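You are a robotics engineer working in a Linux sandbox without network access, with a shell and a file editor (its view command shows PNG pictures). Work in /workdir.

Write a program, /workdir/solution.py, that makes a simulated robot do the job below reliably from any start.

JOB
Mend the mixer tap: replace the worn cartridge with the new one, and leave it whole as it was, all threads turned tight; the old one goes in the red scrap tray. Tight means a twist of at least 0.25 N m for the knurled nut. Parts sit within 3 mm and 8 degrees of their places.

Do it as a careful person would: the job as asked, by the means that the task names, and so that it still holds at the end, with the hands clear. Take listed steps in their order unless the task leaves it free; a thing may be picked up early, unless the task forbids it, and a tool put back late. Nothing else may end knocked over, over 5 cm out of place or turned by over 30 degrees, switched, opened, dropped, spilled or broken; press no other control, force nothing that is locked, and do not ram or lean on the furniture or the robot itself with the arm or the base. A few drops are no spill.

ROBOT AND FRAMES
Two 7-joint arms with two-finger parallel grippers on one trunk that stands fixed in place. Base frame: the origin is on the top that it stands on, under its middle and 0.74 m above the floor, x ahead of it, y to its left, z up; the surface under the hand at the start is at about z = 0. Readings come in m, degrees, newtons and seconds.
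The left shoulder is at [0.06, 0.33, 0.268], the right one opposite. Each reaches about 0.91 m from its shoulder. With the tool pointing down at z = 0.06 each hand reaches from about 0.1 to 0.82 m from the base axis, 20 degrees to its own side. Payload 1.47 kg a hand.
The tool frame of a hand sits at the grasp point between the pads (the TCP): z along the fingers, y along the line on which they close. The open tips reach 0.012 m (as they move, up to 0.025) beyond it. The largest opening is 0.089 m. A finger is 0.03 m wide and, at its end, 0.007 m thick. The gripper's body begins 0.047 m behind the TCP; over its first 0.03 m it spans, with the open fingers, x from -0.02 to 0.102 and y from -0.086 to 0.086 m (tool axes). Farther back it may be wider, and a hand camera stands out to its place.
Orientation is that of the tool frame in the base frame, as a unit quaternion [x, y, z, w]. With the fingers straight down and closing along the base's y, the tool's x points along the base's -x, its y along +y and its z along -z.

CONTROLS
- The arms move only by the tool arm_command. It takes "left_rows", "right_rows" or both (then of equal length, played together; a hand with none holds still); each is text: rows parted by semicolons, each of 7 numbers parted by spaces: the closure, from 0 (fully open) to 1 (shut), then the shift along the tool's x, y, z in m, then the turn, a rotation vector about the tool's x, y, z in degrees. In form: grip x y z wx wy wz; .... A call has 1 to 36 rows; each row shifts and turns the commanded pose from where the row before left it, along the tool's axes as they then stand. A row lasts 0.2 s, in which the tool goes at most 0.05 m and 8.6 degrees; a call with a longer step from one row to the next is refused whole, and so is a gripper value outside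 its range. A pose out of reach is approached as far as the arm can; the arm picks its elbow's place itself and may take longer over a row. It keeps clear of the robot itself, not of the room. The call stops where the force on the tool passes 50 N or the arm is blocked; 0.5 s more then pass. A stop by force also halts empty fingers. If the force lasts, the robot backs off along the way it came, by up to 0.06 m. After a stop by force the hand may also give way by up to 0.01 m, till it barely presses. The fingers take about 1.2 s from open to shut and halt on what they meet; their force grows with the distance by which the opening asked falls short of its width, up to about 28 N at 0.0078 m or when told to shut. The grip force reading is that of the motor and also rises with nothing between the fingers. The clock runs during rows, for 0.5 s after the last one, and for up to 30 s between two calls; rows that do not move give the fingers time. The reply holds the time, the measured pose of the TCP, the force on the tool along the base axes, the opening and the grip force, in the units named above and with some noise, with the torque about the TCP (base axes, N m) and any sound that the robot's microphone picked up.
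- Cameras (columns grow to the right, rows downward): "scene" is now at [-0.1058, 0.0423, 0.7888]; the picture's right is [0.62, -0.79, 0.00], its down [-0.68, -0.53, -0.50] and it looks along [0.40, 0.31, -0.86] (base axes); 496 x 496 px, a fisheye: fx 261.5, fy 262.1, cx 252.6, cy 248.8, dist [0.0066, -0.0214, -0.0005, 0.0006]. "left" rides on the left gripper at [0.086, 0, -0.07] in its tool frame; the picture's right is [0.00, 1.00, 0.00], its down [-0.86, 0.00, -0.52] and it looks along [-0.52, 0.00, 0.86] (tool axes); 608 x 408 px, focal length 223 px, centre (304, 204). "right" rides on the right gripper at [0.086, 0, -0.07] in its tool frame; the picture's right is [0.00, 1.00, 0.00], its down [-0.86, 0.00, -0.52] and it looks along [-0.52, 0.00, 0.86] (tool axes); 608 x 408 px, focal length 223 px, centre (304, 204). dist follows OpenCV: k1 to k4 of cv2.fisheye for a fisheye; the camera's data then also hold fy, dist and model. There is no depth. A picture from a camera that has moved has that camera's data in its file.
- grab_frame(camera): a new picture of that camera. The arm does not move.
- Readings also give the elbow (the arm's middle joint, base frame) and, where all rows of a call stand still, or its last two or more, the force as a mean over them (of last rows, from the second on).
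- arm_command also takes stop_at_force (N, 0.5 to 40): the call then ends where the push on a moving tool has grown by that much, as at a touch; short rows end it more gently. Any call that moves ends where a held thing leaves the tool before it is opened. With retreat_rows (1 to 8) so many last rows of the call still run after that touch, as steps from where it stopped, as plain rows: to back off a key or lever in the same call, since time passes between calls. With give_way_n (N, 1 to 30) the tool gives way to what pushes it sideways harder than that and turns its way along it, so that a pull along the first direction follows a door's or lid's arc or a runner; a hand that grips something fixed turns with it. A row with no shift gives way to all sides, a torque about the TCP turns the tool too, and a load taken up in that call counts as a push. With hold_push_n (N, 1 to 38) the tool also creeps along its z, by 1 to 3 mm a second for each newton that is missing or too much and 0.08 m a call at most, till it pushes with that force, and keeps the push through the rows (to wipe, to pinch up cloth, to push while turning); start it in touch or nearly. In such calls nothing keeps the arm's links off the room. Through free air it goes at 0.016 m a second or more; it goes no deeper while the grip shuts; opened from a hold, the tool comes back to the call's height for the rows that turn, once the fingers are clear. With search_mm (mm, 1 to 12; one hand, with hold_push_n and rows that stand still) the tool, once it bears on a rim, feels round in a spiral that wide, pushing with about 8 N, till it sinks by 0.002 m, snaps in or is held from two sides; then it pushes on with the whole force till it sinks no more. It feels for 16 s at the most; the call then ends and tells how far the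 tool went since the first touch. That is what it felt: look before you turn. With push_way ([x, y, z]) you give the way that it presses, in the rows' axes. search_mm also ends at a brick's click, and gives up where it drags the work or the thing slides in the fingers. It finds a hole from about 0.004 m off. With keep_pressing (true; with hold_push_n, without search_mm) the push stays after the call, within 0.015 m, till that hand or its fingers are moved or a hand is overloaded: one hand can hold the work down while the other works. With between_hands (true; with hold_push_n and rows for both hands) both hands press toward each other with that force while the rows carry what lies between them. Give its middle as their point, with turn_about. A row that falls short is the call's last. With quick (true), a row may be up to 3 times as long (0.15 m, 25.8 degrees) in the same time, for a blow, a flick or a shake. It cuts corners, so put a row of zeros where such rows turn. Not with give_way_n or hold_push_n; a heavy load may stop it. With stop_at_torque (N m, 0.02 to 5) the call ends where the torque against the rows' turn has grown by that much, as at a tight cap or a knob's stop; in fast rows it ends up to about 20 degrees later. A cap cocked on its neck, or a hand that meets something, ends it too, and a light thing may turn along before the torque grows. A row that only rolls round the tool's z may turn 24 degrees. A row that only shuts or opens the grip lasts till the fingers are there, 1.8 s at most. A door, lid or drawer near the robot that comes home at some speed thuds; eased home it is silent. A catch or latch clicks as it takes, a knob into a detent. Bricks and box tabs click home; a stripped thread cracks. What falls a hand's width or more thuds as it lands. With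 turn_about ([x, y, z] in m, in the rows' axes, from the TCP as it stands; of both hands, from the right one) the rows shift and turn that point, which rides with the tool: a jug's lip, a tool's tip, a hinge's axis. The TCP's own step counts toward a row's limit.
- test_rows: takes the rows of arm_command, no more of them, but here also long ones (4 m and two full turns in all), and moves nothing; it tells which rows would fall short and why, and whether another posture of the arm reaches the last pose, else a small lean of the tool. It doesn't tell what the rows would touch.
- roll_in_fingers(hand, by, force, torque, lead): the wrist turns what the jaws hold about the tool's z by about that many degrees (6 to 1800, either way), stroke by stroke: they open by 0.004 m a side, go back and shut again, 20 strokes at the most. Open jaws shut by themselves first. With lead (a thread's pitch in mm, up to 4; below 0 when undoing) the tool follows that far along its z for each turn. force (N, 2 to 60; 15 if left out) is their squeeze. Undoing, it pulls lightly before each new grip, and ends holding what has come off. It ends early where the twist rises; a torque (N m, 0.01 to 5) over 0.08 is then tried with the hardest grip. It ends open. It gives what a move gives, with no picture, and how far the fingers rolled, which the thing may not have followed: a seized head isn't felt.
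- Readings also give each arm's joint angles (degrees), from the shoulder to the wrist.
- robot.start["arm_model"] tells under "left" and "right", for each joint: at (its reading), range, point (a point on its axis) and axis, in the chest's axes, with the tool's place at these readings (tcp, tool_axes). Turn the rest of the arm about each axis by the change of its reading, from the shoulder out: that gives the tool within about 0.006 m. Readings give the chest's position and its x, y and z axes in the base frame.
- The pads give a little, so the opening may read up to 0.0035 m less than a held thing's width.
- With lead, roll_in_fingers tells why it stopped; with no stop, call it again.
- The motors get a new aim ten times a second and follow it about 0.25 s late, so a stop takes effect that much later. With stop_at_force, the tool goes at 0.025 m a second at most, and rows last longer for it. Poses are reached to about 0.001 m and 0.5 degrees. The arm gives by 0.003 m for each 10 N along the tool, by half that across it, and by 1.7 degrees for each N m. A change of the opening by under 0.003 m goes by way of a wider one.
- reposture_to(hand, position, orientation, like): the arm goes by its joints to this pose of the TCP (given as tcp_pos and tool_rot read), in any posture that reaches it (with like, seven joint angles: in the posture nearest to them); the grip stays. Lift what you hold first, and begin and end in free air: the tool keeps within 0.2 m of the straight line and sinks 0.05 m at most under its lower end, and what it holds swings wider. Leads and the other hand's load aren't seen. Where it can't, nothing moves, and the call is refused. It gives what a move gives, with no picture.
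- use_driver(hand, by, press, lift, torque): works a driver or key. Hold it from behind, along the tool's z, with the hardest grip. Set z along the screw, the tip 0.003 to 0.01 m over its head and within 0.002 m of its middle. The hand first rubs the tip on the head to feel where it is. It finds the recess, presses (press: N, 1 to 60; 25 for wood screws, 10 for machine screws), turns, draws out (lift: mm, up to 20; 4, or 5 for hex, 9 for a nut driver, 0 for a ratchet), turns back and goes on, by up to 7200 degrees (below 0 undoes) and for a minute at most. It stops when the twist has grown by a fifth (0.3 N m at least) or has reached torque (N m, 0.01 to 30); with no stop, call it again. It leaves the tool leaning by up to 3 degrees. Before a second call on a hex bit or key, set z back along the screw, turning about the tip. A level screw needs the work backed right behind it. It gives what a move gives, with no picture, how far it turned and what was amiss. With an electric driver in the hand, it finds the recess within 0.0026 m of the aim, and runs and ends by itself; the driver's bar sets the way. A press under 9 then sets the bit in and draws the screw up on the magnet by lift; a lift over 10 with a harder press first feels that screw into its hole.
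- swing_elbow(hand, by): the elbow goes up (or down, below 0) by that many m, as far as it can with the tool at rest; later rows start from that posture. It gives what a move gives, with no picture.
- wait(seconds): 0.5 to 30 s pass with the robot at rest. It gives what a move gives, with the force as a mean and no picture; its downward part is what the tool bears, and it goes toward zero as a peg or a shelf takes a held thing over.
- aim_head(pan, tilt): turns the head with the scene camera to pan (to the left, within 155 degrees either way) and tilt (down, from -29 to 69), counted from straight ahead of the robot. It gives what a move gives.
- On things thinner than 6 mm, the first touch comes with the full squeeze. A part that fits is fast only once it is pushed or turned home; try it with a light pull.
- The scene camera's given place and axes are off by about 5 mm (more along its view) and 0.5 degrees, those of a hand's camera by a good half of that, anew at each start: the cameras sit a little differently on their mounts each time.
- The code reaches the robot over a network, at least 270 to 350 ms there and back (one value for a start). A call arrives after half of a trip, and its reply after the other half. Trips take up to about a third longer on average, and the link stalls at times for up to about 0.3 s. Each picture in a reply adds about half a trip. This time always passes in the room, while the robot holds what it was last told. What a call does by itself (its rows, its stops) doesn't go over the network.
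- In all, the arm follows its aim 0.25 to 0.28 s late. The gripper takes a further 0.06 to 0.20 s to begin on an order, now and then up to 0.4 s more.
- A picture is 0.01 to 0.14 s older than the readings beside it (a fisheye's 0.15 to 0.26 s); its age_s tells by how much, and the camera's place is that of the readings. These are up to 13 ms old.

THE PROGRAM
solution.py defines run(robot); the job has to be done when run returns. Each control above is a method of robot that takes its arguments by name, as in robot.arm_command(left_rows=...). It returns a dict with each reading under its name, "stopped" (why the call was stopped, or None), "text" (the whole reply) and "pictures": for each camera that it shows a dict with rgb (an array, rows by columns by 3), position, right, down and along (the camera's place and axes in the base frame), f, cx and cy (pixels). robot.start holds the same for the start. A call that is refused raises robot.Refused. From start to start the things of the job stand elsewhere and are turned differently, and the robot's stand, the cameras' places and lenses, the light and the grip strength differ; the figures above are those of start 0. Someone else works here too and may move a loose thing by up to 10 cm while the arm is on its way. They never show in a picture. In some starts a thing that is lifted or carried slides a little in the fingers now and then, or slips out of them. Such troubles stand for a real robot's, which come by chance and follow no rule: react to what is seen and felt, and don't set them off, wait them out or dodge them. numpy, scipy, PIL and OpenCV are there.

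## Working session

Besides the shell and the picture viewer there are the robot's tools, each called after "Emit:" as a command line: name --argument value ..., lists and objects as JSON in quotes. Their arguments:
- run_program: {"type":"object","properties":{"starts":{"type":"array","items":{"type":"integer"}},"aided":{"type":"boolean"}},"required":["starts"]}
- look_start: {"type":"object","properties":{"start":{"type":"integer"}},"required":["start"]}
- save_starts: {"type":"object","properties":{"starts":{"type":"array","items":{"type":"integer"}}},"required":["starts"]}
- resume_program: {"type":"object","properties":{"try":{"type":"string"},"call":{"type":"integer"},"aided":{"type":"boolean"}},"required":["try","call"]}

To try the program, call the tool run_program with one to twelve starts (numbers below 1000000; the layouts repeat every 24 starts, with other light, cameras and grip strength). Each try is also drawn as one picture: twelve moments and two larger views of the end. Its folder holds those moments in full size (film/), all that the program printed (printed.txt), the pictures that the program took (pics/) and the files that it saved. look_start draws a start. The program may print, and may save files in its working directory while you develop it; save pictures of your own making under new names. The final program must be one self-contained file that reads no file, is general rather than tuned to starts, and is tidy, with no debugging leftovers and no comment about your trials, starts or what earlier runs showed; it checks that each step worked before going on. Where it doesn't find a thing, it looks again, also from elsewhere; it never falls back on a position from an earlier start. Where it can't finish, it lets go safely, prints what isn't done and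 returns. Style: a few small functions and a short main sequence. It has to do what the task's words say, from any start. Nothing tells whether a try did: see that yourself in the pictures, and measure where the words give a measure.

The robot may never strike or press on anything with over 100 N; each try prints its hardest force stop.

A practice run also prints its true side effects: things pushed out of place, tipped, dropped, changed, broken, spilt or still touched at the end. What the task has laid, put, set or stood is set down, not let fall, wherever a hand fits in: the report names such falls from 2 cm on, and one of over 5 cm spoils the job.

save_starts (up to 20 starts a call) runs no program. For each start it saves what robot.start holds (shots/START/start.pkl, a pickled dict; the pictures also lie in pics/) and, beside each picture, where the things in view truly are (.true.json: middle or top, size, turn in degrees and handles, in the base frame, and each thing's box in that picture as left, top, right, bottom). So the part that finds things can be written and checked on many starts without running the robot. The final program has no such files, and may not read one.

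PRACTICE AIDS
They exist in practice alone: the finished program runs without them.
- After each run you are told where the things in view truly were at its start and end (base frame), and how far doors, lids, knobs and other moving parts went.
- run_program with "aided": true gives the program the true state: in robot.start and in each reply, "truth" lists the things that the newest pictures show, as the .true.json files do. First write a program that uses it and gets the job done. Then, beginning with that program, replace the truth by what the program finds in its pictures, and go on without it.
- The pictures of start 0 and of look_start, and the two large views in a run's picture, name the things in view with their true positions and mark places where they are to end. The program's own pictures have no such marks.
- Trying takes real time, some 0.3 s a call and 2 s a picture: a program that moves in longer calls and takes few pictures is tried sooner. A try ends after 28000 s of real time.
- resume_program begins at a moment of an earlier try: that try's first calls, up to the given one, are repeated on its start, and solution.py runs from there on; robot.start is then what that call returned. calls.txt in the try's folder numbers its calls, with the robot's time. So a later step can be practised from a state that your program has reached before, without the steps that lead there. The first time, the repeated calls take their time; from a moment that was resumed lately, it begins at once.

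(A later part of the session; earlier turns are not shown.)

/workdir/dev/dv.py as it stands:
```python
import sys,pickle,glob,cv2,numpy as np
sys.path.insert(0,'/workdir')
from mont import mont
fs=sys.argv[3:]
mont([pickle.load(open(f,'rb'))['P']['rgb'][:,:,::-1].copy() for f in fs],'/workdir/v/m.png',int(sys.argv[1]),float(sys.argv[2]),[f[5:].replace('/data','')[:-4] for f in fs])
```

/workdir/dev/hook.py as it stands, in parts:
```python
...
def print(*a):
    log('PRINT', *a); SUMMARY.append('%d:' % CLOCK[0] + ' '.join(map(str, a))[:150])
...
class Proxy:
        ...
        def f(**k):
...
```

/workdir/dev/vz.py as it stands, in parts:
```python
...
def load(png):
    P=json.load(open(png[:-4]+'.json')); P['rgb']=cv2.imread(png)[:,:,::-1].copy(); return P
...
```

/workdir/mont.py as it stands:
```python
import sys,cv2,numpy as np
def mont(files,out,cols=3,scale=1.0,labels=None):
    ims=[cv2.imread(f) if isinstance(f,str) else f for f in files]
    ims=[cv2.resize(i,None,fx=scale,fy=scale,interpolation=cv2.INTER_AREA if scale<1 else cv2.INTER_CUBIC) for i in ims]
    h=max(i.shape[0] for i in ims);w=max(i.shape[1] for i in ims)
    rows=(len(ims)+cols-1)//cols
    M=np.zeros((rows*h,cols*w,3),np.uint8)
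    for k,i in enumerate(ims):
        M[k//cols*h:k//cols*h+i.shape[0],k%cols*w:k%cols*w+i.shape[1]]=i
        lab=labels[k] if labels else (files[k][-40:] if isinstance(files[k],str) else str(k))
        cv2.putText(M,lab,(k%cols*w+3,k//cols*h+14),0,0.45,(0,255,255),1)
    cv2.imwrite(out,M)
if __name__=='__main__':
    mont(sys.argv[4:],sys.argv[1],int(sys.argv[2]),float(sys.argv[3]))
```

```bash
cd /workdir; for s in 26 29 38 47; do echo == $s; grep -E "SEARCH|FIT" runs/021_start$s/log.txt | grep -v "dot" | awk '{ if ($0 !~ /score 0.0[0-4]/) print }' | cut -c1-150 | head -34; done
```

```text
== 26
  16.6 SEARCH tap score 0.19 shape 0 at [0.5835 0.0731 0.    ] err [3.5 8.1] yaw -0.5
  16.6 SEARCH tap score 0.22 shape 0 at [0.59   0.0672 0.    ] err [10.   2.2] yaw 0.0
  16.6 SEARCH tap score 0.25 shape 0 at [0.5718 0.0701 0.    ] err [-8.2  5.1] yaw 0.0
  16.6 SEARCH scrap tray score 0.51 shape 0 at [0.0209 0.2023 0.    ] err [0.9 7.3] yaw -179.8
  16.6 SEARCH scrap tray score 0.49 shape 0 at [0.0263 0.1965 0.    ] err [6.3 1.5] yaw 178.8
  16.6 SEARCH scrap tray score 0.45 shape 0 at [0.0131 0.1999 0.    ] err [-6.9  4.9] yaw -179.8
  34.5 SEARCH tap score 0.27 shape 0 at [0.5781 0.0622 0.    ] err [-1.9 -2.8] yaw 0.0
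  88.9 SEARCH new cartridge score 0.32 shape 0 at [0.5343 0.1631 0.    ] err [ 0.3 -0.9] yaw 1.4
 125.6 SEARCH handle score 0.18 shape 0 at [0.6746 0.3259 0.    ] err [3.1 5.9] yaw 18.4 tilt 90
 169.3 SEARCH trim dome score 0.09 shape 0 at [0.2604 0.0191 0.    ] err [-319.6  -45.9] yaw -179.0
 175.3 SEARCH trim dome score 0.08 shape 0 at [0.5182 0.0103 0.    ] err [-61.8 -54.7] yaw -179.0
 181.1 SEARCH trim dome score 0.14 shape 0 at [0.5119 0.0132 0.    ] err [-68.1 -51.8] yaw -179.0
 186.3 SEARCH trim dome score 0.09 shape 0 at [0.1709 0.1204 0.    ] err [-409.1   55.4] yaw -179.0
 192.8 SEARCH trim dome score 0.07 shape 0 at [0.532  0.1698 0.    ] err [-48.  104.8] yaw -179.0
 199.2 SEARCH trim dome score 0.08 shape 0 at [ 0.0224 -0.0097  0.    ] err [-557.6  -74.7] yaw -179.0
 206.0 SEARCH trim dome score 0.06 shape 0 at [ 0.5518 -0.0119  0.    ] err [-28.2 -76.9] yaw -179.0
 224.8 SEARCH trim dome score 0.06 shape 0 at [ 0.3373 -0.1787  0.    ] err [-242.7 -243.7] yaw -179.0
 254.7 SEARCH trim dome score 0.08 shape 0 at [ 0.2801 -0.261   0.    ] err [-299.9 -326. ] yaw -179.0
 261.1 SEARCH trim dome score 0.07 shape 0 at [ 0.133  -0.1512  0.    ] err [-447.  -216.2] yaw -179.0
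 268.2 SEARCH trim dome score 0.06 shape 0 at [ 0.8172 -0.2033  0.    ] err [ 237.2 -268.3] yaw -179.0
 292.1 SEARCH trim dome score 0.09 shape 0 at [0.5156 0.0947 0.    ] err [-64.4  29.7] yaw -179.0
 298.3 SEARCH trim dome score 0.08 shape 0 at [ 0.2808 -0.0047  0.    ] err [-299.2  -69.7] yaw -179.0
 304.2 SEARCH trim dome score 0.14 shape 0 at [0.5128 0.0121 0.    ] err [-67.2 -52.9] yaw -179.0
 309.4 SEARCH trim dome score 0.08 shape 0 at [0.1682 0.1178 0.    ] err [-411.8   52.8] yaw -179.0
 315.9 SEARCH trim dome score 0.07 shape 0 at [0.8506 0.3676 0.    ] err [270.6 302.6] yaw -179.0
 322.3 SEARCH trim dome score 0.09 shape 0 at [ 0.0227 -0.0113  0.    ] err [-557.3  -76.3] yaw -179.0
 329.2 SEARCH trim dome score 0.06 shape 0 at [ 0.3364 -0.0662  0.    ] err [-243.6 -131.2] yaw -179.0
 348.0 SEARCH trim dome score 0.08 shape 0 at [ 0.311  -0.1772  0.    ] err [-269.  -242.2] yaw -179.0
 357.9 SEARCH trim dome score 0.11 shape 0 at [ 0.8334 -0.2167  0.    ] err [ 253.4 -281.7] yaw -179.0
 364.6 SEARCH trim dome score 0.07 shape 0 at [ 0.1014 -0.1498  0.    ] err [-478.6 -214.8] yaw -179.0
 394.8 SEARCH trim dome score 0.08 shape 0 at [0.2599 0.0172 0.    ] err [-320.1  -47.8] yaw -179.0
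 400.8 SEARCH trim dome score 0.08 shape 0 at [0.5187 0.011  0.    ] err [-61.3 -54. ] yaw -179.0
 406.6 SEARCH trim dome score 0.13 shape 0 at [0.5145 0.0114 0.    ] err [-65.5 -53.6] yaw -179.0
 411.8 SEARCH trim dome score 0.08 shape 0 at [0.1704 0.1209 0.    ] err [-409.6   55.9] yaw -179.0
== 29
  17.1 SEARCH tap score 0.28 shape 0 at [ 0.2528 -0.1884  0.    ] err [ 1.8 13.6] yaw -0.5
  17.1 SEARCH tap score 0.28 shape 0 at [ 0.2625 -0.1945  0.    ] err [11.5  7.5] yaw 0.9
  17.1 SEARCH tap score 0.29 shape 0 at [ 0.2416 -0.1932  0.    ] err [-9.4  8.8] yaw 0.9
  17.1 SEARCH scrap tray score 0.42 shape 0 at [ 0.5565 -0.6723  0.    ] err [ 1.5 17.7] yaw -179.8
  17.1 SEARCH scrap tray score 0.24 shape 0 at [ 0.5709 -0.6757  0.    ] err [15.9 14.3] yaw -176.5
  17.1 SEARCH scrap tray score 0.25 shape 0 at [ 0.5395 -0.672   0.    ] err [-15.5  18. ] yaw 179.8
  28.0 SEARCH tap score 0.33 shape 0 at [ 0.2535 -0.2042  0.    ] err [ 2.5 -2.2] yaw 0.0
  84.1 SEARCH new cartridge score 0.39 shape 0 at [0.1998 0.0006 0.    ] err [ 0.8 -0.4] yaw 0.2
  92.0 SEARCH new cartridge score 0.34 shape 0 at [0.1993 0.0001 0.    ] err [ 0.3 -0.9] yaw 0.9
 135.8 SEARCH handle score 0.48 shape 0 at [ 0.3091 -0.4537  0.    ] err [-0.6  0.4] yaw -0.6
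 174.3 SEARCH trim dome score 0.45 shape 0 at [ 0.4901 -0.4123  0.    ] err [ 0.1 -0.3] yaw 45.0
 289.2 SEARCH knurled nut score 0.08 shape 0 at [0.2747 0.1339 0.    ] err [ 1.7 -1.1] yaw 13.0
 303.1 SEARCH knurled nut score 0.53 shape 0 at [0.2725 0.1331 0.    ] err [-0.5 -1.9] yaw 13.0
 317.7 SEARCH knurled nut score 0.29 shape 0 at [0.2749 0.1331 0.    ] err [ 1.9 -1.9] yaw 13.0
 326.8 SEARCH scrap tray score 0.44 shape 0 at [ 0.5548 -0.6892  0.    ] err [-0.2  0.8] yaw 179.8
 357.5 SEARCH scrap tray score 0.37 shape 0 at [ 0.5555 -0.6899  0.    ] err [0.5 0.1] yaw -179.8
 380.8 SEARCH scrap tray score 0.35 shape 0 at [ 0.5554 -0.6898  0.    ] err [0.4 0.2] yaw 179.3
 385.0 SEARCH worn cartridge score 0.36 shape 0 at [ 0.5543 -0.6914  0.    ] err [-0.7 -0.4] yaw -1.2
 395.2 SEARCH new cartridge score 0.32 shape 0 at [0.1996 0.0006 0.    ] err [ 0.6 -0.4] yaw -0.4
 403.2 FIT score 0.39 shape 0 at [0.1992 0.0001 0.    ] err [ 0.2 -0.9] yaw -3.5
 453.7 SEARCH new cartridge score 0.10 shape 0 at [ 0.2147 -0.2272  0.    ] err [-36.3 -26.2] yaw -93.2
 461.4 SEARCH new cartridge score 0.15 shape 1 at [-0.1621  0.0576  0.    ] err [-413.1  258.6] yaw -151.4
 473.8 SEARCH new cartridge score 0.05 shape 1 at [ 0.3258 -0.2952  0.    ] err [ 74.8 -94.2] yaw -172.6
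 482.2 SEARCH new cartridge score 0.06 shape 1 at [ 0.4929 -0.4145  0.    ] err [ 241.9 -213.5] yaw 73.0
 515.3 SEARCH new cartridge score 0.06 shape 1 at [0.4054 0.2521 0.    ] err [154.4 453.1] yaw -103.9
 535.0 SEARCH new cartridge score 0.07 shape 1 at [0.0958 0.134  0.    ] err [-155.2  335. ] yaw 69.2
 551.0 SEARCH new cartridge score 0.06 shape 1 at [ 0.3517 -0.3282  0.    ] err [ 100.7 -127.2] yaw 146.8
 568.6 SEARCH new cartridge score 0.22 shape 1 at [0.2322 0.1073 0.    ] err [-18.8 308.3] yaw 68.6
 587.7 SEARCH new cartridge score 0.09 shape 1 at [ 0.354  -0.2494  0.    ] err [103.  -48.4] yaw -35.1
 603.8 SEARCH new cartridge score 0.07 shape 1 at [ 0.4899 -0.4095  0.    ] err [ 238.9 -208.5] yaw -145.8
 621.9 SEARCH new cartridge score 0.06 shape 1 at [0.2341 0.2396 0.    ] err [-16.9 440.6] yaw 51.8
 642.2 SEARCH new cartridge score 0.06 shape 1 at [0.1221 0.1561 0.    ] err [-128.9  357.1] yaw 83.0
 659.4 SEARCH new cartridge score 0.07 shape 1 at [ 0.4949 -0.4108  0.    ] err [ 243.9 -209.8] yaw 154.9
 669.4 SEARCH new cartridge score 0.07 shape 1 at [ 0.4379 -0.3062  0.    ] err [ 186.9 -105.2] yaw -2.6
== 38
  19.2 SEARCH tap score 0.19 shape 0 at [ 0.114  -0.1385  0.    ] err [-1.  -8.5] yaw 0.0
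  19.2 SEARCH tap score 0.23 shape 0 at [ 0.1097 -0.1307  0.    ] err [-5.3 -0.7] yaw -0.5
  19.2 SEARCH tap score 0.28 shape 0 at [ 0.1213 -0.1393  0.    ] err [ 6.3 -9.3] yaw 1.4
  19.2 SEARCH scrap tray score 0.31 shape 0 at [0.246  0.4214 0.    ] err [ 1.  -8.6] yaw -0.2
  19.2 SEARCH scrap tray score 0.31 shape 0 at [0.2428 0.4276 0.    ] err [-2.2 -2.4] yaw -2.6
  19.2 SEARCH scrap tray score 0.17 shape 0 at [0.2546 0.4224 0.    ] err [ 9.6 -7.6] yaw -1.6
  34.7 SEARCH tap score 0.20 shape 0 at [ 0.1125 -0.1298  0.    ] err [-2.5  0.2] yaw 0.9
  74.6 SEARCH new cartridge score 0.26 shape 0 at [ 0.1844 -0.3132  0.    ] err [ 0.4 -0.2] yaw 12.6
  81.9 SEARCH new cartridge score 0.34 shape 0 at [ 0.1839 -0.3135  0.    ] err [-0.1 -0.5] yaw -3.6
 122.1 SEARCH handle score 0.49 shape 0 at [ 0.2983 -0.1284  0.    ] err [-0.4  0.3] yaw 0.6
 158.9 SEARCH trim dome score 0.40 shape 0 at [0.2618 0.0221 0.    ] err [0.8 1.1] yaw 179.0
 272.9 SEARCH knurled nut score 0.45 shape 0 at [0.2994 0.1774 0.    ] err [0.4 1.4] yaw -93.0
 286.3 SEARCH scrap tray score 0.34 shape 0 at [0.2461 0.4214 0.    ] err [ 1.1 -8.6] yaw 1.2
 328.4 SEARCH worn cartridge score 0.25 shape 0 at [ 0.2331 -0.0688  0.    ] err [0.1 1.2] yaw 1.5
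 343.5 FIT score 0.23 shape 0 at [ 0.234  -0.0668  0.    ] err [1.  3.2] yaw 1.5
 367.5 SEARCH scrap tray score 0.33 shape 0 at [0.2449 0.4302 0.    ] err [-0.1  0.2] yaw -0.7
 390.0 SEARCH scrap tray score 0.35 shape 0 at [0.2455 0.4312 0.    ] err [0.5 1.2] yaw -1.6
 394.3 SEARCH worn cartridge score 0.43 shape 0 at [0.2417 0.4324 0.    ] err [-1.3  0.4] yaw 0.4
 408.6 SEARCH new cartridge score 0.34 shape 0 at [ 0.1842 -0.3122  0.    ] err [0.2 0.8] yaw -0.5
 416.6 FIT score 0.27 shape 0 at [ 0.1848 -0.3129  0.    ] err [0.8 0.1] yaw -0.5
 451.5 SEARCH new cartridge score 0.29 shape 0 at [ 0.3156 -0.439   0.    ] err [-0.4 -0. ] yaw 0.9
 459.9 FIT score 0.35 shape 0 at [ 0.3164 -0.4384  0.    ] err [0.4 0.6] yaw -1.0
 503.1 SEARCH new cartridge score 0.32 shape 0 at [ 0.3161 -0.4403  0.    ] err [0.1 0.7] yaw -2.9
 510.5 FIT score 0.36 shape 0 at [ 0.3154 -0.4405  0.    ] err [-0.6  0.5] yaw 0.2
 575.2 SEARCH knurled nut score 0.47 shape 0 at [0.2988 0.1773 0.    ] err [-0.2  1.3] yaw -93.0
 580.8 FIT score 0.50 shape 0 at [0.299  0.1776 0.    ] err [0.  1.6] yaw -93.0
 608.5 SEARCH knurled nut score 0.45 shape 0 at [0.2967 0.1792 0.    ] err [0.7 1.2] yaw -92.0
 614.2 FIT score 0.50 shape 0 at [0.2972 0.1794 0.    ] err [1.2 1.4] yaw -92.0
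 759.5 SEARCH trim dome score 0.41 shape 0 at [0.2614 0.0226 0.    ] err [0.4 1.6] yaw 179.0
 764.8 FIT score 0.39 shape 0 at [0.2615 0.0219 0.    ] err [0.5 0.9] yaw 179.0
 822.4 SEARCH handle score 0.50 shape 0 at [ 0.2981 -0.1286  0.    ] err [-0.6 -0. ] yaw 0.6
 831.9 FIT score 0.33 shape 0 at [ 0.2987 -0.1267  0.    ] err [-0.1  2. ] yaw -0.6
== 47
  15.9 SEARCH tap score 0.25 shape 0 at [ 0.2338 -0.1091  0.    ] err [-1.2 10.9] yaw -0.9
  15.9 SEARCH tap score 0.25 shape 0 at [ 0.2441 -0.1161  0.    ] err [9.1 3.9] yaw -0.5
  15.9 SEARCH tap score 0.26 shape 0 at [ 0.2219 -0.1126  0.    ] err [-13.1   7.4] yaw 2.8
  15.9 SEARCH scrap tray score 0.10 shape 0 at [ 0.0977 -0.6575  0.    ] err [-7.3 22.5] yaw 179.8
  15.9 SEARCH scrap tray score 0.29 shape 0 at [ 0.1074 -0.666   0.    ] err [ 2.4 14. ] yaw -178.3
  15.9 SEARCH scrap tray score 0.16 shape 0 at [ 0.0561 -0.6708  0.    ] err [-48.9   9.2] yaw -165.7
  28.5 SEARCH tap score 0.23 shape 0 at [ 0.2315 -0.1171  0.    ] err [-3.5  2.9] yaw -0.9
  61.9 SEARCH new cartridge score 0.07 shape 1 at [ 0.2394 -0.4498  0.    ] err [  91.4 -222.8] yaw -1.6
  71.3 SEARCH new cartridge score 0.13 shape 1 at [ 0.138  -0.2446  0.    ] err [-10.  -17.6] yaw 134.0
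  81.2 SEARCH new cartridge score 0.33 shape 0 at [ 0.1469 -0.228   0.    ] err [-1.1 -1. ] yaw 1.5
 117.2 SEARCH handle score 0.34 shape 0 at [0.2304 0.0731 0.    ] err [-0.9 -0.9] yaw 0.2
 161.9 SEARCH trim dome score 0.47 shape 0 at [ 0.3766 -0.2805  0.    ] err [-0.4 -0.5] yaw -111.0
 284.7 SEARCH knurled nut score 0.40 shape 0 at [0.3767 0.1154 0.    ] err [-0.3 -0.6] yaw 84.0
 294.0 SEARCH scrap tray score 0.48 shape 0 at [ 0.105  -0.6803  0.    ] err [-0.  -0.3] yaw -179.8
 331.2 SEARCH scrap tray score 0.49 shape 0 at [ 0.1045 -0.6798  0.    ] err [-0.5  0.2] yaw 179.8
 337.9 SEARCH worn cartridge score 0.36 shape 0 at [ 0.122  -0.5756  0.    ] err [-1.  -0.6] yaw 4.5
 344.9 FIT score 0.40 shape 0 at [ 0.1225 -0.5753  0.    ] err [-0.5 -0.3] yaw 0.8
 368.4 SEARCH scrap tray score 0.50 shape 0 at [ 0.1043 -0.6796  0.    ] err [-0.7  0.4] yaw 179.8
 389.2 SEARCH scrap tray score 0.45 shape 0 at [ 0.1045 -0.68    0.    ] err [-0.5 -0. ] yaw -179.8
 393.4 SEARCH worn cartridge score 0.35 shape 0 at [ 0.102 -0.68   0.   ] err [-2. -1.] yaw 2.4
 403.0 SEARCH new cartridge score 0.33 shape 0 at [ 0.1469 -0.2275  0.    ] err [-1.1 -0.5] yaw 0.9
 410.2 FIT score 0.42 shape 0 at [ 0.1472 -0.2275  0.    ] err [-0.8 -0.5] yaw -0.4
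 450.3 SEARCH new cartridge score 0.36 shape 0 at [ 0.3224 -0.4274  0.    ] err [-0.6 -0.4] yaw 0.4
 456.1 FIT score 0.40 shape 0 at [ 0.3222 -0.4274  0.    ] err [-0.8 -0.4] yaw 1.0
 512.6 SEARCH new cartridge score 0.06 shape 1 at [ 0.3817 -0.2804  0.    ] err [ 146.7 -160.4] yaw 17.5
 522.2 SEARCH new cartridge score 0.05 shape 1 at [ 0.3806 -0.2796  0.    ] err [ 145.6 -159.6] yaw 11.9
 531.5 SEARCH new cartridge score 0.06 shape 1 at [ 0.2613 -0.3639  0.    ] err [  26.3 -243.9] yaw 17.5
 549.4 SEARCH new cartridge score 0.07 shape 1 at [0.4311 0.2872 0.    ] err [196.1 407.2] yaw 128.8
 567.4 SEARCH new cartridge score 0.05 shape 1 at [ 0.0974 -0.3025  0.    ] err [-137.6 -182.5] yaw -145.6
 582.0 SEARCH new cartridge score 0.05 shape 1 at [ 0.4642 -0.0123  0.    ] err [229.2 107.7] yaw 6.9
 598.3 SEARCH new cartridge score 0.07 shape 1 at [ 0.3731 -0.2783  0.    ] err [ 138.1 -158.3] yaw 149.4
 608.0 SEARCH new cartridge score 0.07 shape 1 at [ 0.2569 -0.2233  0.    ] err [  21.9 -103.3] yaw -155.6
 625.5 SEARCH new cartridge score 0.06 shape 1 at [0.0645 0.3768 0.    ] err [-170.5  496.8] yaw -110.6
 643.3 SEARCH new cartridge score 0.07 shape 1 at [ 0.015  -0.3512  0.    ] err [-220.  -231.2] yaw -155.6
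```

```bash
cd /workdir; cat > dev/fk.py <<'E'
import pickle,glob,numpy as np
from scipy.spatial.transform import Rotation as R
def fk(model,q):
    T=np.eye(4); pts=[]
    for a,p,ax,qq in zip(model['at'],model['point'],model['axis'],q):
        p=np.array(p); pts.append((T@[*p,1])[:3])
        r=R.from_rotvec(np.array(ax)*(qq-a),degrees=True).as_matrix()
        M=np.eye(4); M[:3,:3]=r; M[:3,3]=p-r@p; T=T@M
    tcp=(T@[*model['tcp'],1])[:3]
    return np.array(pts)+[0,0,0.268],tcp+[0,0,0.268],T[:3,:3]@np.array(model['tool_axes']).T
TAPS={**{k:(0.58,0.065,180) for k in (0,1,2,3,7,9,13,15,18,19,22)},**{k:(0.165,-0.18,90) for k in (4,6,16)},5:(0.251,-0.202,-45),8:(0.251,-0.202,-45),10:(0.115,0.07,90),**{k:(0.235,-0.12,-90) for k in (11,12,21,23)},14:(0.115,-0.13,90),17:(0.165,0.12,90),20:(0.185,0.03,-90)}
def totap(s,p):
    x,y,a=TAPS[s%24]; return (np.array(p)-[x,y,0])@R.from_euler('z',a,degrees=True).as_matrix()
def wall(s,p):
    q=totap(s,p); return min(0.57-q[1],q[0]+0.62)
if __name__=='__main__':
  for s in sorted(int(f.split('/')[1]) for f in glob.glob('shots/*/start.pkl')):
    d=pickle.load(open(f'shots/{s}/start.pkl','rb')); out=[]
    for side in ('left','right'):
        m=d['arm_model'][side]; q0=np.array(m['at']); P,t,_=fk(m,q0); mir=np.sign(m['axis'][0][2])
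        az=np.degrees(np.arctan2(*(t-P[0])[1::-1])); q1=np.array([mir*az,-9,0,49,0,-35,0])
        c=[(wall(s,fk(m,q0+k*(q1-q0))[1]),wall(s,fk(m,q0+k*(q1-q0))[0][3]),np.linalg.norm((fk(m,q0+k*(q1-q0))[1]-P[0])[:2])) for k in np.linspace(0,1,21)]
        c=np.array(c)
        out.append('%s az %4.0f r %.2f z %.2f J3 %4.0f | tcp-wall %.2f elb-wall %.2f rmax %.2f'%(side[0],az,c[0,2],t[2],q0[2],c[:,0].min(),c[:,1].min(),c[:,2].max()))
    print('%3d'%s,' || '.join(out))
E
python3 dev/fk.py
```

```text
  0 l az  -13 r 0.34 z 0.34 J3  -26 | tcp-wall 0.65 elb-wall 0.83 rmax 0.50 || r az   49 r 0.39 z 0.41 J3    4 | tcp-wall 0.26 elb-wall 0.16 rmax 0.54
  1 l az  -16 r 0.35 z 0.36 J3  -41 | tcp-wall 0.67 elb-wall 0.83 rmax 0.49 || r az   48 r 0.38 z 0.38 J3    4 | tcp-wall 0.26 elb-wall 0.15 rmax 0.54
  2 l az  -19 r 0.26 z 0.42 J3  -24 | tcp-wall 0.68 elb-wall 0.83 rmax 0.42 || r az   48 r 0.38 z 0.37 J3    5 | tcp-wall 0.26 elb-wall 0.15 rmax 0.54
  3 l az  -16 r 0.36 z 0.31 J3  -45 | tcp-wall 0.65 elb-wall 0.83 rmax 0.50 || r az   36 r 0.40 z 0.36 J3   -7 | tcp-wall 0.24 elb-wall 0.15 rmax 0.55
  4 l az  -37 r 0.50 z 0.35 J3   15 | tcp-wall 0.56 elb-wall 0.47 rmax 0.62 || r az    5 r 0.29 z 0.38 J3  -34 | tcp-wall 0.48 elb-wall 0.28 rmax 0.43
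  5 l az  -47 r 0.48 z 0.41 J3    1 | tcp-wall 0.22 elb-wall 0.11 rmax 0.60 || r az  -15 r 0.32 z 0.40 J3   27 | tcp-wall 0.56 elb-wall 0.45 rmax 0.47
  6 l az  -39 r 0.52 z 0.36 J3   12 | tcp-wall 0.55 elb-wall 0.47 rmax 0.63 || r az  -10 r 0.36 z 0.33 J3   38 | tcp-wall 0.39 elb-wall 0.42 rmax 0.51
  7 l az  -23 r 0.29 z 0.38 J3  -22 | tcp-wall 0.64 elb-wall 0.83 rmax 0.46 || r az   39 r 0.42 z 0.34 J3    3 | tcp-wall 0.25 elb-wall 0.17 rmax 0.57
  8 l az  -49 r 0.50 z 0.29 J3    6 | tcp-wall 0.22 elb-wall 0.11 rmax 0.64 || r az  -16 r 0.28 z 0.38 J3   23 | tcp-wall 0.59 elb-wall 0.42 rmax 0.45
  9 l az   -6 r 0.29 z 0.38 J3  -30 | tcp-wall 0.69 elb-wall 0.83 rmax 0.45 || r az   49 r 0.40 z 0.38 J3    5 | tcp-wall 0.26 elb-wall 0.16 rmax 0.55
 10 l az   22 r 0.42 z 0.40 J3    8 | tcp-wall 0.62 elb-wall 0.52 rmax 0.56 || r az   46 r 0.48 z 0.39 J3    5 | tcp-wall 0.30 elb-wall 0.22 rmax 0.60
 11 l az  -54 r 0.44 z 0.40 J3   10 | tcp-wall 0.26 elb-wall 0.17 rmax 0.57 || r az  -20 r 0.33 z 0.36 J3   23 | tcp-wall 0.28 elb-wall 0.73 rmax 0.50
 12 l az  -56 r 0.46 z 0.41 J3    6 | tcp-wall 0.26 elb-wall 0.17 rmax 0.58 || r az  -31 r 0.32 z 0.36 J3   16 | tcp-wall 0.32 elb-wall 0.73 rmax 0.49
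 13 l az   -8 r 0.30 z 0.40 J3  -34 | tcp-wall 0.70 elb-wall 0.83 rmax 0.45 || r az   48 r 0.38 z 0.37 J3    5 | tcp-wall 0.26 elb-wall 0.15 rmax 0.54
 14 l az  -37 r 0.50 z 0.38 J3   16 | tcp-wall 0.60 elb-wall 0.52 rmax 0.62 || r az  -15 r 0.39 z 0.37 J3   42 | tcp-wall 0.28 elb-wall 0.42 rmax 0.53
 15 l az  -25 r 0.31 z 0.36 J3  -21 | tcp-wall 0.63 elb-wall 0.83 rmax 0.48 || r az   32 r 0.36 z 0.34 J3  -19 | tcp-wall 0.24 elb-wall 0.11 rmax 0.53
 16 l az  -42 r 0.54 z 0.35 J3   10 | tcp-wall 0.55 elb-wall 0.47 rmax 0.64 || r az  -30 r 0.37 z 0.34 J3   28 | tcp-wall 0.21 elb-wall 0.45 rmax 0.53
 17 l az   33 r 0.36 z 0.35 J3    7 | tcp-wall 0.56 elb-wall 0.42 rmax 0.53 || r az   56 r 0.45 z 0.37 J3    5 | tcp-wall 0.26 elb-wall 0.17 rmax 0.59
 18 l az  -24 r 0.29 z 0.39 J3  -26 | tcp-wall 0.64 elb-wall 0.83 rmax 0.46 || r az   36 r 0.39 z 0.39 J3  -14 | tcp-wall 0.24 elb-wall 0.14 rmax 0.54
 19 l az  -13 r 0.34 z 0.37 J3  -39 | tcp-wall 0.68 elb-wall 0.83 rmax 0.47 || r az   42 r 0.44 z 0.34 J3    5 | tcp-wall 0.25 elb-wall 0.18 rmax 0.59
 20 l az  -49 r 0.39 z 0.37 J3    4 | tcp-wall 0.33 elb-wall 0.30 rmax 0.54 || r az   10 r 0.32 z 0.34 J3  -40 | tcp-wall 0.24 elb-wall 0.69 rmax 0.46
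 21 l az  -47 r 0.48 z 0.40 J3    8 | tcp-wall 0.25 elb-wall 0.17 rmax 0.60 || r az  -26 r 0.28 z 0.40 J3   13 | tcp-wall 0.33 elb-wall 0.72 rmax 0.46
 22 l az   -8 r 0.30 z 0.34 J3  -37 | tcp-wall 0.69 elb-wall 0.83 rmax 0.46 || r az   38 r 0.41 z 0.33 J3   -5 | tcp-wall 0.24 elb-wall 0.16 rmax 0.57
 23 l az  -50 r 0.51 z 0.33 J3    7 | tcp-wall 0.26 elb-wall 0.17 rmax 0.63 || r az  -23 r 0.35 z 0.35 J3   28 | tcp-wall 0.28 elb-wall 0.73 rmax 0.51
 24 l az   -7 r 0.30 z 0.32 J3  -33 | tcp-wall 0.68 elb-wall 0.83 rmax 0.47 || r az   35 r 0.49 z 0.36 J3    5 | tcp-wall 0.24 elb-wall 0.18 rmax 0.61
 25 l az  -10 r 0.32 z 0.39 J3  -38 | tcp-wall 0.70 elb-wall 0.83 rmax 0.45 || r az   36 r 0.40 z 0.31 J3   -8 | tcp-wall 0.24 elb-wall 0.15 rmax 0.56
 26 l az  -18 r 0.25 z 0.40 J3  -27 | tcp-wall 0.68 elb-wall 0.83 rmax 0.41 || r az   35 r 0.39 z 0.39 J3  -14 | tcp-wall 0.24 elb-wall 0.14 rmax 0.54
 27 l az  -25 r 0.31 z 0.34 J3  -26 | tcp-wall 0.63 elb-wall 0.83 rmax 0.48 || r az   36 r 0.39 z 0.32 J3  -10 | tcp-wall 0.24 elb-wall 0.14 rmax 0.56
 48 l az  -18 r 0.25 z 0.40 J3  -21 | tcp-wall 0.68 elb-wall 0.83 rmax 0.43 || r az   36 r 0.39 z 0.37 J3  -14 | tcp-wall 0.24 elb-wall 0.14 rmax 0.55
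 49 l az  -10 r 0.32 z 0.39 J3  -35 | tcp-wall 0.69 elb-wall 0.83 rmax 0.46 || r az   38 r 0.42 z 0.38 J3   -0 | tcp-wall 0.25 elb-wall 0.17 rmax 0.56
100 l az  -40 r 0.52 z 0.36 J3   12 | tcp-wall 0.55 elb-wall 0.47 rmax 0.63 || r az  -26 r 0.39 z 0.42 J3   39 | tcp-wall 0.24 elb-wall 0.46 rmax 0.53
101 l az  -48 r 0.49 z 0.33 J3   10 | tcp-wall 0.22 elb-wall 0.11 rmax 0.62 || r az  -33 r 0.36 z 0.34 J3   22 | tcp-wall 0.68 elb-wall 0.51 rmax 0.53
```

```bash
cd /workdir; sh() { awk -v a=$2 -v b=$3 '$1>=a && $1<=b' runs/021_start$1/log.txt | cut -c1-230; }; sh 26 104 126; echo; sh 38 586 609; echo; sh 47 315 338; grep -c "left the tool" runs/*/log.txt | grep -v ":0"
```

```text
 104.6    follow l [0.5803, 0.0641, 0.1603] h -0.3 lean 0.4 F [-0.7, 0.0, 0.6] T [-0.02, -0.01, -0.01] w 0.068 J [16 25 13 94 -6 60 30] 
 106.5    fingers l [0.5809, 0.0647, 0.1607] h -0.2 lean 0.4 F [0.24, 0.71, 0.05] T [0.03, -0.02, 0.01] w 0.036 J [16 26 12 94 -6 60 30] 
 108.6    follow l [0.5809, 0.0645, 0.1905] h -0.3 lean 0.4 F [-0.1, -0.3, -1.4] T [-0.01, 0.02, 0.0] w 0.036 J [16 24 13 91 -5 65 30] 
 110.2    follow l [0.5805, 0.0637, 0.2307] h -0.3 lean 0.3 F [-0.5, 0.3, -1.2] T [-0.02, 0.0, 0.02] w 0.036 J [16 23 13 86 -5 70 30] 
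 110.2 LOOK 14 held
 110.2 HELD handle in tool [-1.  -0.1 30.7] centre [-32.5  -0.   10.7] yaw err -0.1 tilt 3 pitch 0.0
 115.8    follow l [0.6513, 0.2535, 0.0593] h -7.1 lean 0.3 F [-0.6, 0.2, 0.2] T [0.02, -0.03, 0.01] w 0.0 J [ 1 35  6 96 -5 48  3] stopped in row 14 (left hand): the held thing left the tool; the commanded 
 115.8 PRINT remove handle: the handle slipped from the fingers
 117.6    fingers l [0.6514, 0.2536, 0.0595] h -7.1 lean 0.3 F [-0.02, 0.08, -0.12] T [-0.01, -0.01, 0.03] w 0.0199 J [ 1 35  6 96 -5 48  3] 
 119.5    follow l [0.651, 0.2534, 0.099] h -7.1 lean 0.3 F [-0.3, -0.7, -0.1] T [0.01, 0.0, -0.01] w 0.0199 J [ 1 31  7 95 -4 52  3] 
 121.6    follow l [0.6515, 0.2542, 0.2304] h -7.1 lean 0.2 F [0.1, -0.5, 0.8] T [-0.02, -0.04, -0.04] w 0.0199 J [ 1 25  7 83 -3 71  2] 
 123.8    fingers l [0.6516, 0.2542, 0.2302] h -7.0 lean 0.1 F [-0.16, 0.03, 0.08] T [-0.01, 0.03, -0.01] w 0.0889 J [ 1 25  7 83 -3 71  2] 
 125.6    follow l [0.6516, 0.2543, 0.2301] h -7.6 lean 0.1 F [-0.4, 0.3, 0.0] T [0.02, 0.03, 0.01] w 0.0889 J [ 1 25  7 83 -3 71  1] 
 125.6 LOOK 15 find
 125.6 SEARCH handle score 0.18 shape 0 at [0.6746 0.3259 0.    ] err [3.1 5.9] yaw 18.4 tilt 90
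 125.6 STEP remove handle True
 125.6 PICK trim dome left

 588.9    feel r [0.2992, 0.1775, 0.0244] h 79.4 lean 0.3 F [-0.1, -0.8, -0.4] T [-0.03, -0.02, 0.02] w 0.0795 J [-69 -51 124 102  51  55 -46] 
 590.3    follow r [0.2993, 0.1776, 0.0261] h 79.9 lean 0.6 F [-0.2, -0.8, -0.2] T [0.03, 0.03, 0.01] w 0.0795 J [-69 -51 124 102  51  55 -46] 
 591.8    follow r [0.2981, 0.1773, 0.0248] h 79.9 lean 0.3 F [0.0, 0.3, 0.6] T [-0.02, 0.02, 0.03] w 0.0795 J [-68 -51 124 103  51  54 -46] 
 593.2    follow r [0.2998, 0.1777, 0.0246] h 80.0 lean 0.3 F [-0.6, -0.2, 0.0] T [0.02, 0.02, 0.02] w 0.0795 J [-68 -51 124 103  51  54 -46] 
 595.6    fingers r [0.2998, 0.1776, 0.0247] h 79.9 lean 0.1 F [0.08, -0.01, 0.15] T [-0.03, 0.0, 0.03] w 0.0469 J [-68 -51 124 103  51  54 -46] 
 598.5    follow r [0.2994, 0.178, 0.0549] h 79.9 lean 0.2 F [0.1, -0.1, -0.1] T [0.01, 0.0, -0.03] w 0.0001 J [-67 -48 121 102  48  57 -45] stopped in row 6 (right hand): the held thing left the tool; the commanded 
 598.5 PRINT fit knurled nut: the knurled nut slipped from the fingers
 600.0    fingers r [0.2994, 0.178, 0.0548] h 80.0 lean 0.2 F [-0.26, 0.1, -0.08] T [0.02, -0.01, 0.02] w 0.0198 J [-67 -48 121 102  48  57 -45] 
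 601.8    follow r [0.2985, 0.1777, 0.0952] h 80.0 lean 0.0 F [-0.9, -0.6, -0.4] T [0.01, -0.01, 0.01] w 0.0198 J [-65 -45 118 102  45  61 -43] 
 603.9    follow r [0.2988, 0.1779, 0.2297] h 79.9 lean 0.2 F [0.2, 0.0, 0.6] T [0.03, 0.03, -0.03] w 0.0198 J [-61 -37 108  92  35  77 -37] 
 606.1    fingers r [0.2987, 0.1777, 0.2294] h 79.9 lean 0.0 F [0.01, -0.1, 0.07] T [0.0, -0.02, 0.01] w 0.0887 J [-61 -37 108  92  35  77 -37] 
 608.5    follow r [0.2983, 0.1767, 0.2311] h 65.0 lean 0.1 F [-0.23, -0.29, 0.04] T [0.0, 0.0, 0.0] w 0.0887 J [-60 -38 105  92  38  78 -24] 
 608.5 LOOK 38 find
 608.5 SEARCH knurled nut score 0.45 shape 0 at [0.2967 0.1792 0.    ] err [0.7 1.2] yaw -92.0
 608.5 PICK knurled nut right

 315.2    fingers r [0.2348, -0.12, 0.1431] h 110.2 lean 0.1 F [-0.16, 0.03, 0.17] T [0.02, -0.02, 0.03] w 0.0238 J [ 65 -35 -15 162 -11  52 -51] 
 317.5    follow r [0.234, -0.1199, 0.1841] h 110.1 lean 0.4 F [-0.4, 0.5, -0.9] T [0.03, 0.0, -0.01] w 0.0238 J [ 66 -39 -15 157 -10  61 -50] 
 319.1    follow r [0.2339, -0.1198, 0.2301] h 110.1 lean 0.3 F [-0.5, -0.2, -1.3] T [0.01, -0.01, -0.02] w 0.0238 J [ 66 -42 -13 151  -9  70 -50] 
 326.4    follow r [0.1054, -0.6349, 0.3125] h -1.4 lean 0.4 F [-0.6, -1.0, -3.2] T [0.11, -0.02, -0.01] w 0.0001 J [ 17 -81 -43 126 -50 118 -20] heard: thud stopped in row 30 (right hand): the held thing left the tool; the comman
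 326.4 PRINT scrap worn cartridge: the worn cartridge slipped from the fingers
 329.0    fingers r [0.1059, -0.6343, 0.3138] h -1.3 lean 0.4 F [0.07, 0.0, 0.11] T [0.0, 0.01, 0.02] w 0.0888 J [ 17 -81 -43 126 -50 118 -20] 
 331.2    follow r [0.1064, -0.6338, 0.2306] h -1.3 lean 0.3 F [1.1, -0.1, -0.2] T [0.0, 0.02, -0.01] w 0.0888 J [ 12 -89 -51 138 -58 113 -20] 
 331.2 LOOK 19 find
 331.2 SEARCH scrap tray score 0.49 shape 0 at [ 0.1045 -0.6798  0.    ] err [-0.5  0.2] yaw 179.8
 333.7    fingers r [0.1065, -0.6338, 0.2309] h -1.3 lean 0.3 F [0.09, -0.21, -0.39] T [-0.03, 0.01, 0.01] w 0.0888 J [ 12 -89 -51 138 -58 113 -20] 
 337.9    follow r [0.1052, -0.634, 0.2292] h -81.5 lean 0.3 F [0.09, -0.21, -0.19] T [0.01, 0.01, -0.01] w 0.0888 J [  1 -75 -53 140 -52 100  51] 
 337.9 LOOK 20 find
 337.9 SEARCH worn cartridge score 0.36 shape 0 at [ 0.122  -0.5756  0.    ] err [-1.  -0.6] yaw 4.5
 337.9 PICK worn cartridge right
runs/021_start26/log.txt:2
runs/021_start38/log.txt:1
runs/021_start47/log.txt:1
```

```bash
cd /workdir; ls runs/021_start26/data | sed -n 10,16p; python3 - <<'E'
import pickle,cv2,glob
f=sorted(glob.glob('/workdir/runs/021_start26/data/015*'))[0]
d=pickle.load(open(f,'rb')); print(f,[t for t in d['truth'] if 'handle' in t['name']])
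cv2.imwrite('/workdir/v/m.png',cv2.resize(d['P']['rgb'][:,:,::-1],None,fx=2,fy=2,interpolation=cv2.INTER_CUBIC))
E
```

```text
010_measure_tap.pkl
011_measure_tap.pkl
012_measure_tap.pkl
013_find.pkl
014_held.pkl
015_find.pkl
016_pressed.pkl
/workdir/runs/021_start26/data/015_find.pkl [{'name': 'tap handle', 'centre': [0.64, 0.32, 0.014], 'size': [0.099, 0.036, 0.034], 'yaw': -180.0, 'tilt': 90, 'foot_top_z': [-0.011, 0.038]}]
```

View /workdir/v/m.png

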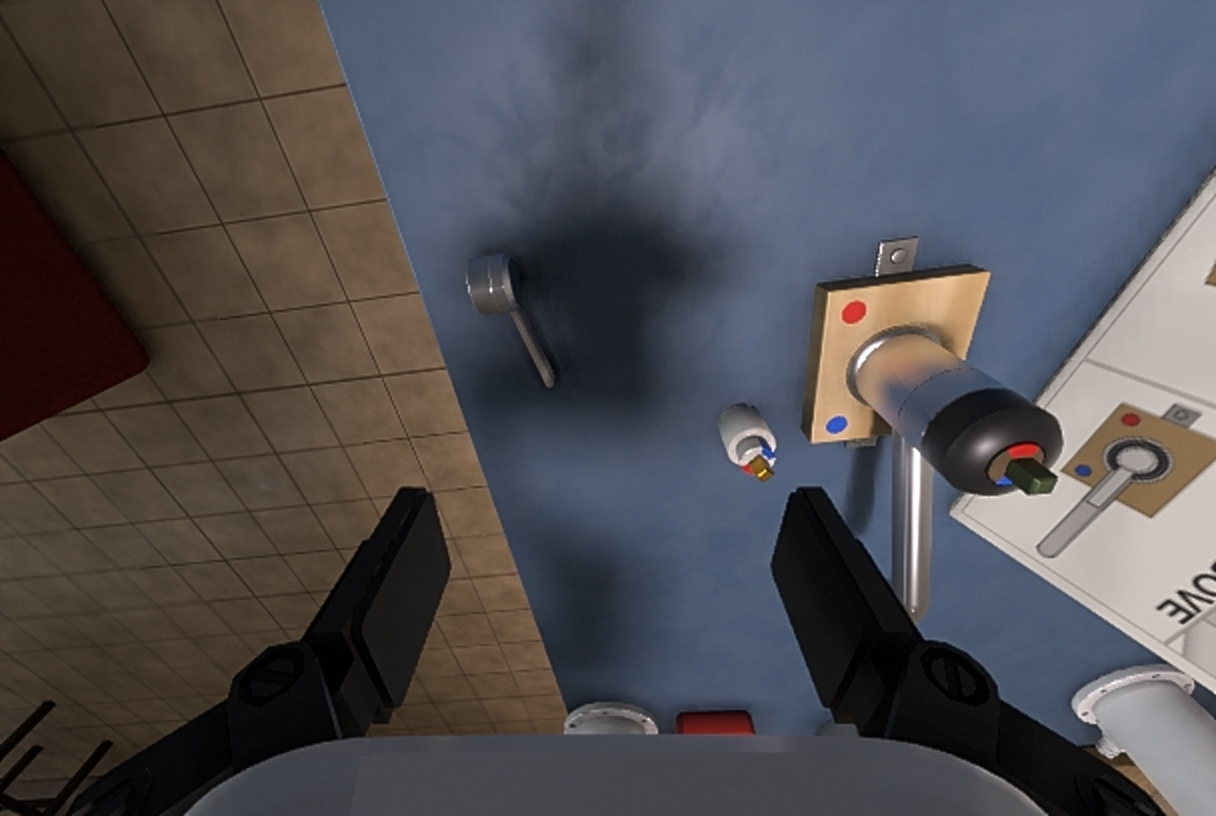

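```bash
cd /workdir; grep -B1 -E "SEARCH new.*score 0.(1[5-9]|2)" runs/021_start29/log.txt runs/021_start47/log.txt | grep -v "err \[ *-\?[0-9]\.[0-9]* " | cut -c1-170 | head -24; grep -B1 -E "SEARCH trim.*score 0.(1[5-9]|2)" runs/021_start26/log.txt | cut -c1-150 | head; grep reposture runs/021_start38/log.txt -B1 | cut -c1-90 | head -30; cat dev/vload.py
```

```text
runs/021_start29/log.txt- 461.4 LOOK 33 find
runs/021_start29/log.txt: 461.4 SEARCH new cartridge score 0.15 shape 1 at [-0.1621  0.0576  0.    ] err [-413.1  258.6] yaw -151.4
--
runs/021_start29/log.txt- 568.6 LOOK 40 find
runs/021_start29/log.txt: 568.6 SEARCH new cartridge score 0.22 shape 1 at [0.2322 0.1073 0.    ] err [-18.8 308.3] yaw 68.6
--
runs/021_start29/log.txt- 799.0 LOOK 55 find
--
runs/021_start29/log.txt- 936.6 LOOK 63 find
runs/021_start29/log.txt: 936.6 SEARCH new cartridge score 0.16 shape 1 at [-0.1621  0.0581  0.    ] err [-413.1  259.1] yaw -154.5
--
runs/021_start29/log.txt-1028.0 LOOK 69 find
--
runs/021_start29/log.txt-1249.2 LOOK 84 find
--
runs/021_start29/log.txt-1383.8 LOOK 92 find
runs/021_start29/log.txt:1383.8 SEARCH new cartridge score 0.15 shape 1 at [-0.1618  0.0595  0.    ] err [-412.8  260.5] yaw -158.9
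--
runs/021_start29/log.txt-1464.9 LOOK 97 find
--
runs/021_start29/log.txt-1732.8 LOOK 113 find
--
runs/021_start29/log.txt-1878.4 LOOK 122 find
runs/021_start29/log.txt:1878.4 SEARCH new cartridge score 0.16 shape 1 at [-0.1625  0.0583  0.    ] err [-413.5  259.3] yaw -154.5
 883.5 LOOK 90 find
 883.5 SEARCH trim dome score 0.15 shape 0 at [0.5118 0.0131 0.    ] err [-68.2 -51.9] yaw -179.0
   1.4    follow l [0.4998, -0.021, 0.35] h 180.0 lean 0.0 F [0.0, 0.2, -0.4] T [0.0, 0.0,
   5.9    reposture_to l [0.1539, 0.2552, 1.1275] h -38.7 lean 174.9 F [0.0, -0.4, -0.4] T
   7.4    follow r [0.3585, -0.3459, 0.3497] h 180.0 lean 0.0 F [0.1, 0.5, -1.1] T [0.01, 
  11.4    reposture_to r [0.1785, -0.3363, 1.1276] h -3.1 lean 175.1 F [-1.6, 0.4, -0.3] T
--
  28.4    fingers r [0.1804, -0.3361, 1.1276] h -3.1 lean 175.0 F [-0.16, 0.18, -0.03] T [
  32.6    reposture_to r [0.2919, 0.0199, 0.3489] h 133.0 lean 0.3 F [0.2, 0.6, 0.0] T [-0
--
 276.9    follow r [0.2987, 0.1761, 0.3503] h 64.7 lean 0.1 F [-0.8, -0.3, 0.3] T [-0.02, 
 280.4    reposture_to r [0.1109, -0.2221, 1.1284] h 65.0 lean 175.0 F [-0.3, 0.6, 0.6] T 
 284.2    reposture_to l [0.2679, 0.2361, 0.3495] h 7.3 lean 0.2 F [-0.4, -0.4, -0.1] T [0
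--
 291.3    follow l [0.2686, 0.2358, 0.3503] h 7.7 lean 0.4 F [-0.1, 0.8, -0.1] T [0.01, 0.
 294.9    reposture_to l [0.1692, 0.2806, 1.1283] h -24.3 lean 174.9 F [0.5, 0.9, 0.2] T [
 298.7    reposture_to r [0.1145, -0.1295, 0.35] h -30.1 lean 0.0 F [0.9, 0.6, 0.3] T [-0.
--
 333.1    follow r [0.2326, -0.0693, 0.3506] h 56.5 lean 0.3 F [0.2, 0.5, -0.1] T [-0.02, 
 336.6    reposture_to r [0.1259, -0.2298, 1.1284] h 56.7 lean 174.9 F [-1.2, 1.0, 0.1] T 
 340.9    reposture_to l [0.2325, -0.0685, 0.3496] h 38.6 lean 0.1 F [0.4, -0.9, -0.1] T [
--
 398.5    follow l [0.2737, 0.3922, 0.3497] h 37.1 lean 0.2 F [-0.7, 0.4, -0.2] T [0.0, -0
 402.2    reposture_to l [0.1749, 0.3629, 1.1283] h 16.3 lean 175.0 F [0.1, 0.2, -0.2] T [
 406.5    reposture_to r [0.2802, -0.3158, 0.3504] h 88.5 lean 0.2 F [0.5, -0.5, 0.0] T [0
--
1641.8    follow r [0.114, -0.1289, 0.3493] h 164.5 lean 0.1 F [-0.8, 0.7, -1.1] T [-0.02,
1645.4    reposture_to r [0.0908, -0.2141, 1.1276] h 75.1 lean 174.8 F [0.0, 0.2, -0.9] T 
import sys,pickle,glob,os,json,time
sys.path.insert(0,'/workdir'); sys.path.insert(0,'/workdir/dev')
from mont import mont
for f in ('a_head','c_see','c_shapes','b_arm','d_cell','e_job'): exec(open('/workdir/src/%s.py'%f).read())
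np.set_printoptions(suppress=True, linewidth=200, precision=4)
def recs(run): return [dict(pickle.load(open(f,'rb')),f=f) for f in sorted(glob.glob(run+'/data/*.pkl'))]
def tappose(t): return Place(at(t['trim dome']['centre'],0),t['tap handle']['yaw'],TAP.shapes[0])
def tablepts(tap):
    g=np.stack(np.meshgrid(np.arange(-0.58,0.65,0.02),np.arange(-0.3,0.55,0.02),[0.]),-1).reshape(-1,3)
    return tap.put(g)
PARTS={'tap handle':HANDLE,'trim dome':DOME,'knurled nut':NUT,'new cartridge':NEW,'worn cartridge':WORN,'scrap':TRAY}
def foot(t):
    if t['name']=='scrap': return Place(at(t['top'],0),t['yaw'],TRAY.shapes[0])
    c=np.array(t['centre'])-(0.0315*unit(t['yaw']) if 'handle' in t['name'] else 0)
    return Place(at(c,t['foot_top_z'][0]),t['yaw'],PARTS[t['name']].shapes[0])
def overlay(v,pl,size=0.05,out=300,draw=True):
    u=v.project(pl.p+[0,0,0.02]); d=np.linalg.norm(pl.p-v.eye); w=size*v.picture['f']/d; s=out/(2*w)
    M=np.array([[s,0,out/2-s*u[0]],[0,s,out/2-s*u[1]]])
    im=cv2.warpAffine(v.picture['rgb'][:,:,::-1],M,(out,out),flags=cv2.INTER_CUBIC)
    im=np.clip(im*(min(3,220/(1+np.percentile(im,98)))),0,255).astype(np.uint8)
    if draw and pl.shape:
        pieces = sorted((pl.put(c) for _, c in pl.shape.pieces), key=lambda c: (c[:, 2].max(), -np.linalg.norm(c.mean(0) - v.eye)))
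        cv=np.zeros((out,out),np.uint8)
        for k,c in enumerate(pieces,1): cv2.fillConvexPoly(cv,cv2.convexHull(np.int32(np.clip(v.project(c)*s+M[:,2],-2000,2000)*16)),k,shift=4)
        e=(cv!=np.roll(cv,1,0))|(cv!=np.roll(cv,1,1)); yy,xx=np.mgrid[:out,:out]
        im[e&((xx+yy)%4<2)]=(0,255,0)
    return im
def dotpos(v,tap,colour):
    return v.fit(Shape(piece(colour,(circle(0.008),0.02)),1,'wood'),tap.put(DOTS[colour]),0.008)
_M={}
def true_mount(run,side):
    fn=f'{run}/mount_{side}.npy'
    if os.path.exists(fn): return np.load(fn)
    R=recs(run); tap=tappose(R[2]['seen']); tp=tablepts(tap); obs=[]
    for r in R:
        if r['P'].get('model') or r['side']!=side: continue
        v=View(r['P'],tp,np.zeros(6))
        for c in DOTS:
            X=tap.put(DOTS[c]+0.02*UP); u=v.project(X)
            if not(20<u[0]<588 and 20<u[1]<380): continue
            q=dotpos(v,tap,c)
            if q.score>0.3: obs.append((v,X,v.project(q.p+0.02*UP),q.score))
    def res(x):
        o=[x/[.003,.003,.005,.006,.006,.006]*0.2]
        for v,X,u,_ in obs: v.remount(x); o.append(v.project(X)-u)
        return np.concatenate(o)
    s=least_squares(res,np.zeros(6),loss='soft_l1',f_scale=0.4,x_scale=1e-3)
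    np.save(fn,s.x); return s.x
```

```bash
cd /workdir; python3 dev/dv.py 2 1 runs/021_start29/data/040_find.pkl runs/021_start29/data/033_find.pkl
```

```text
(no output)
```

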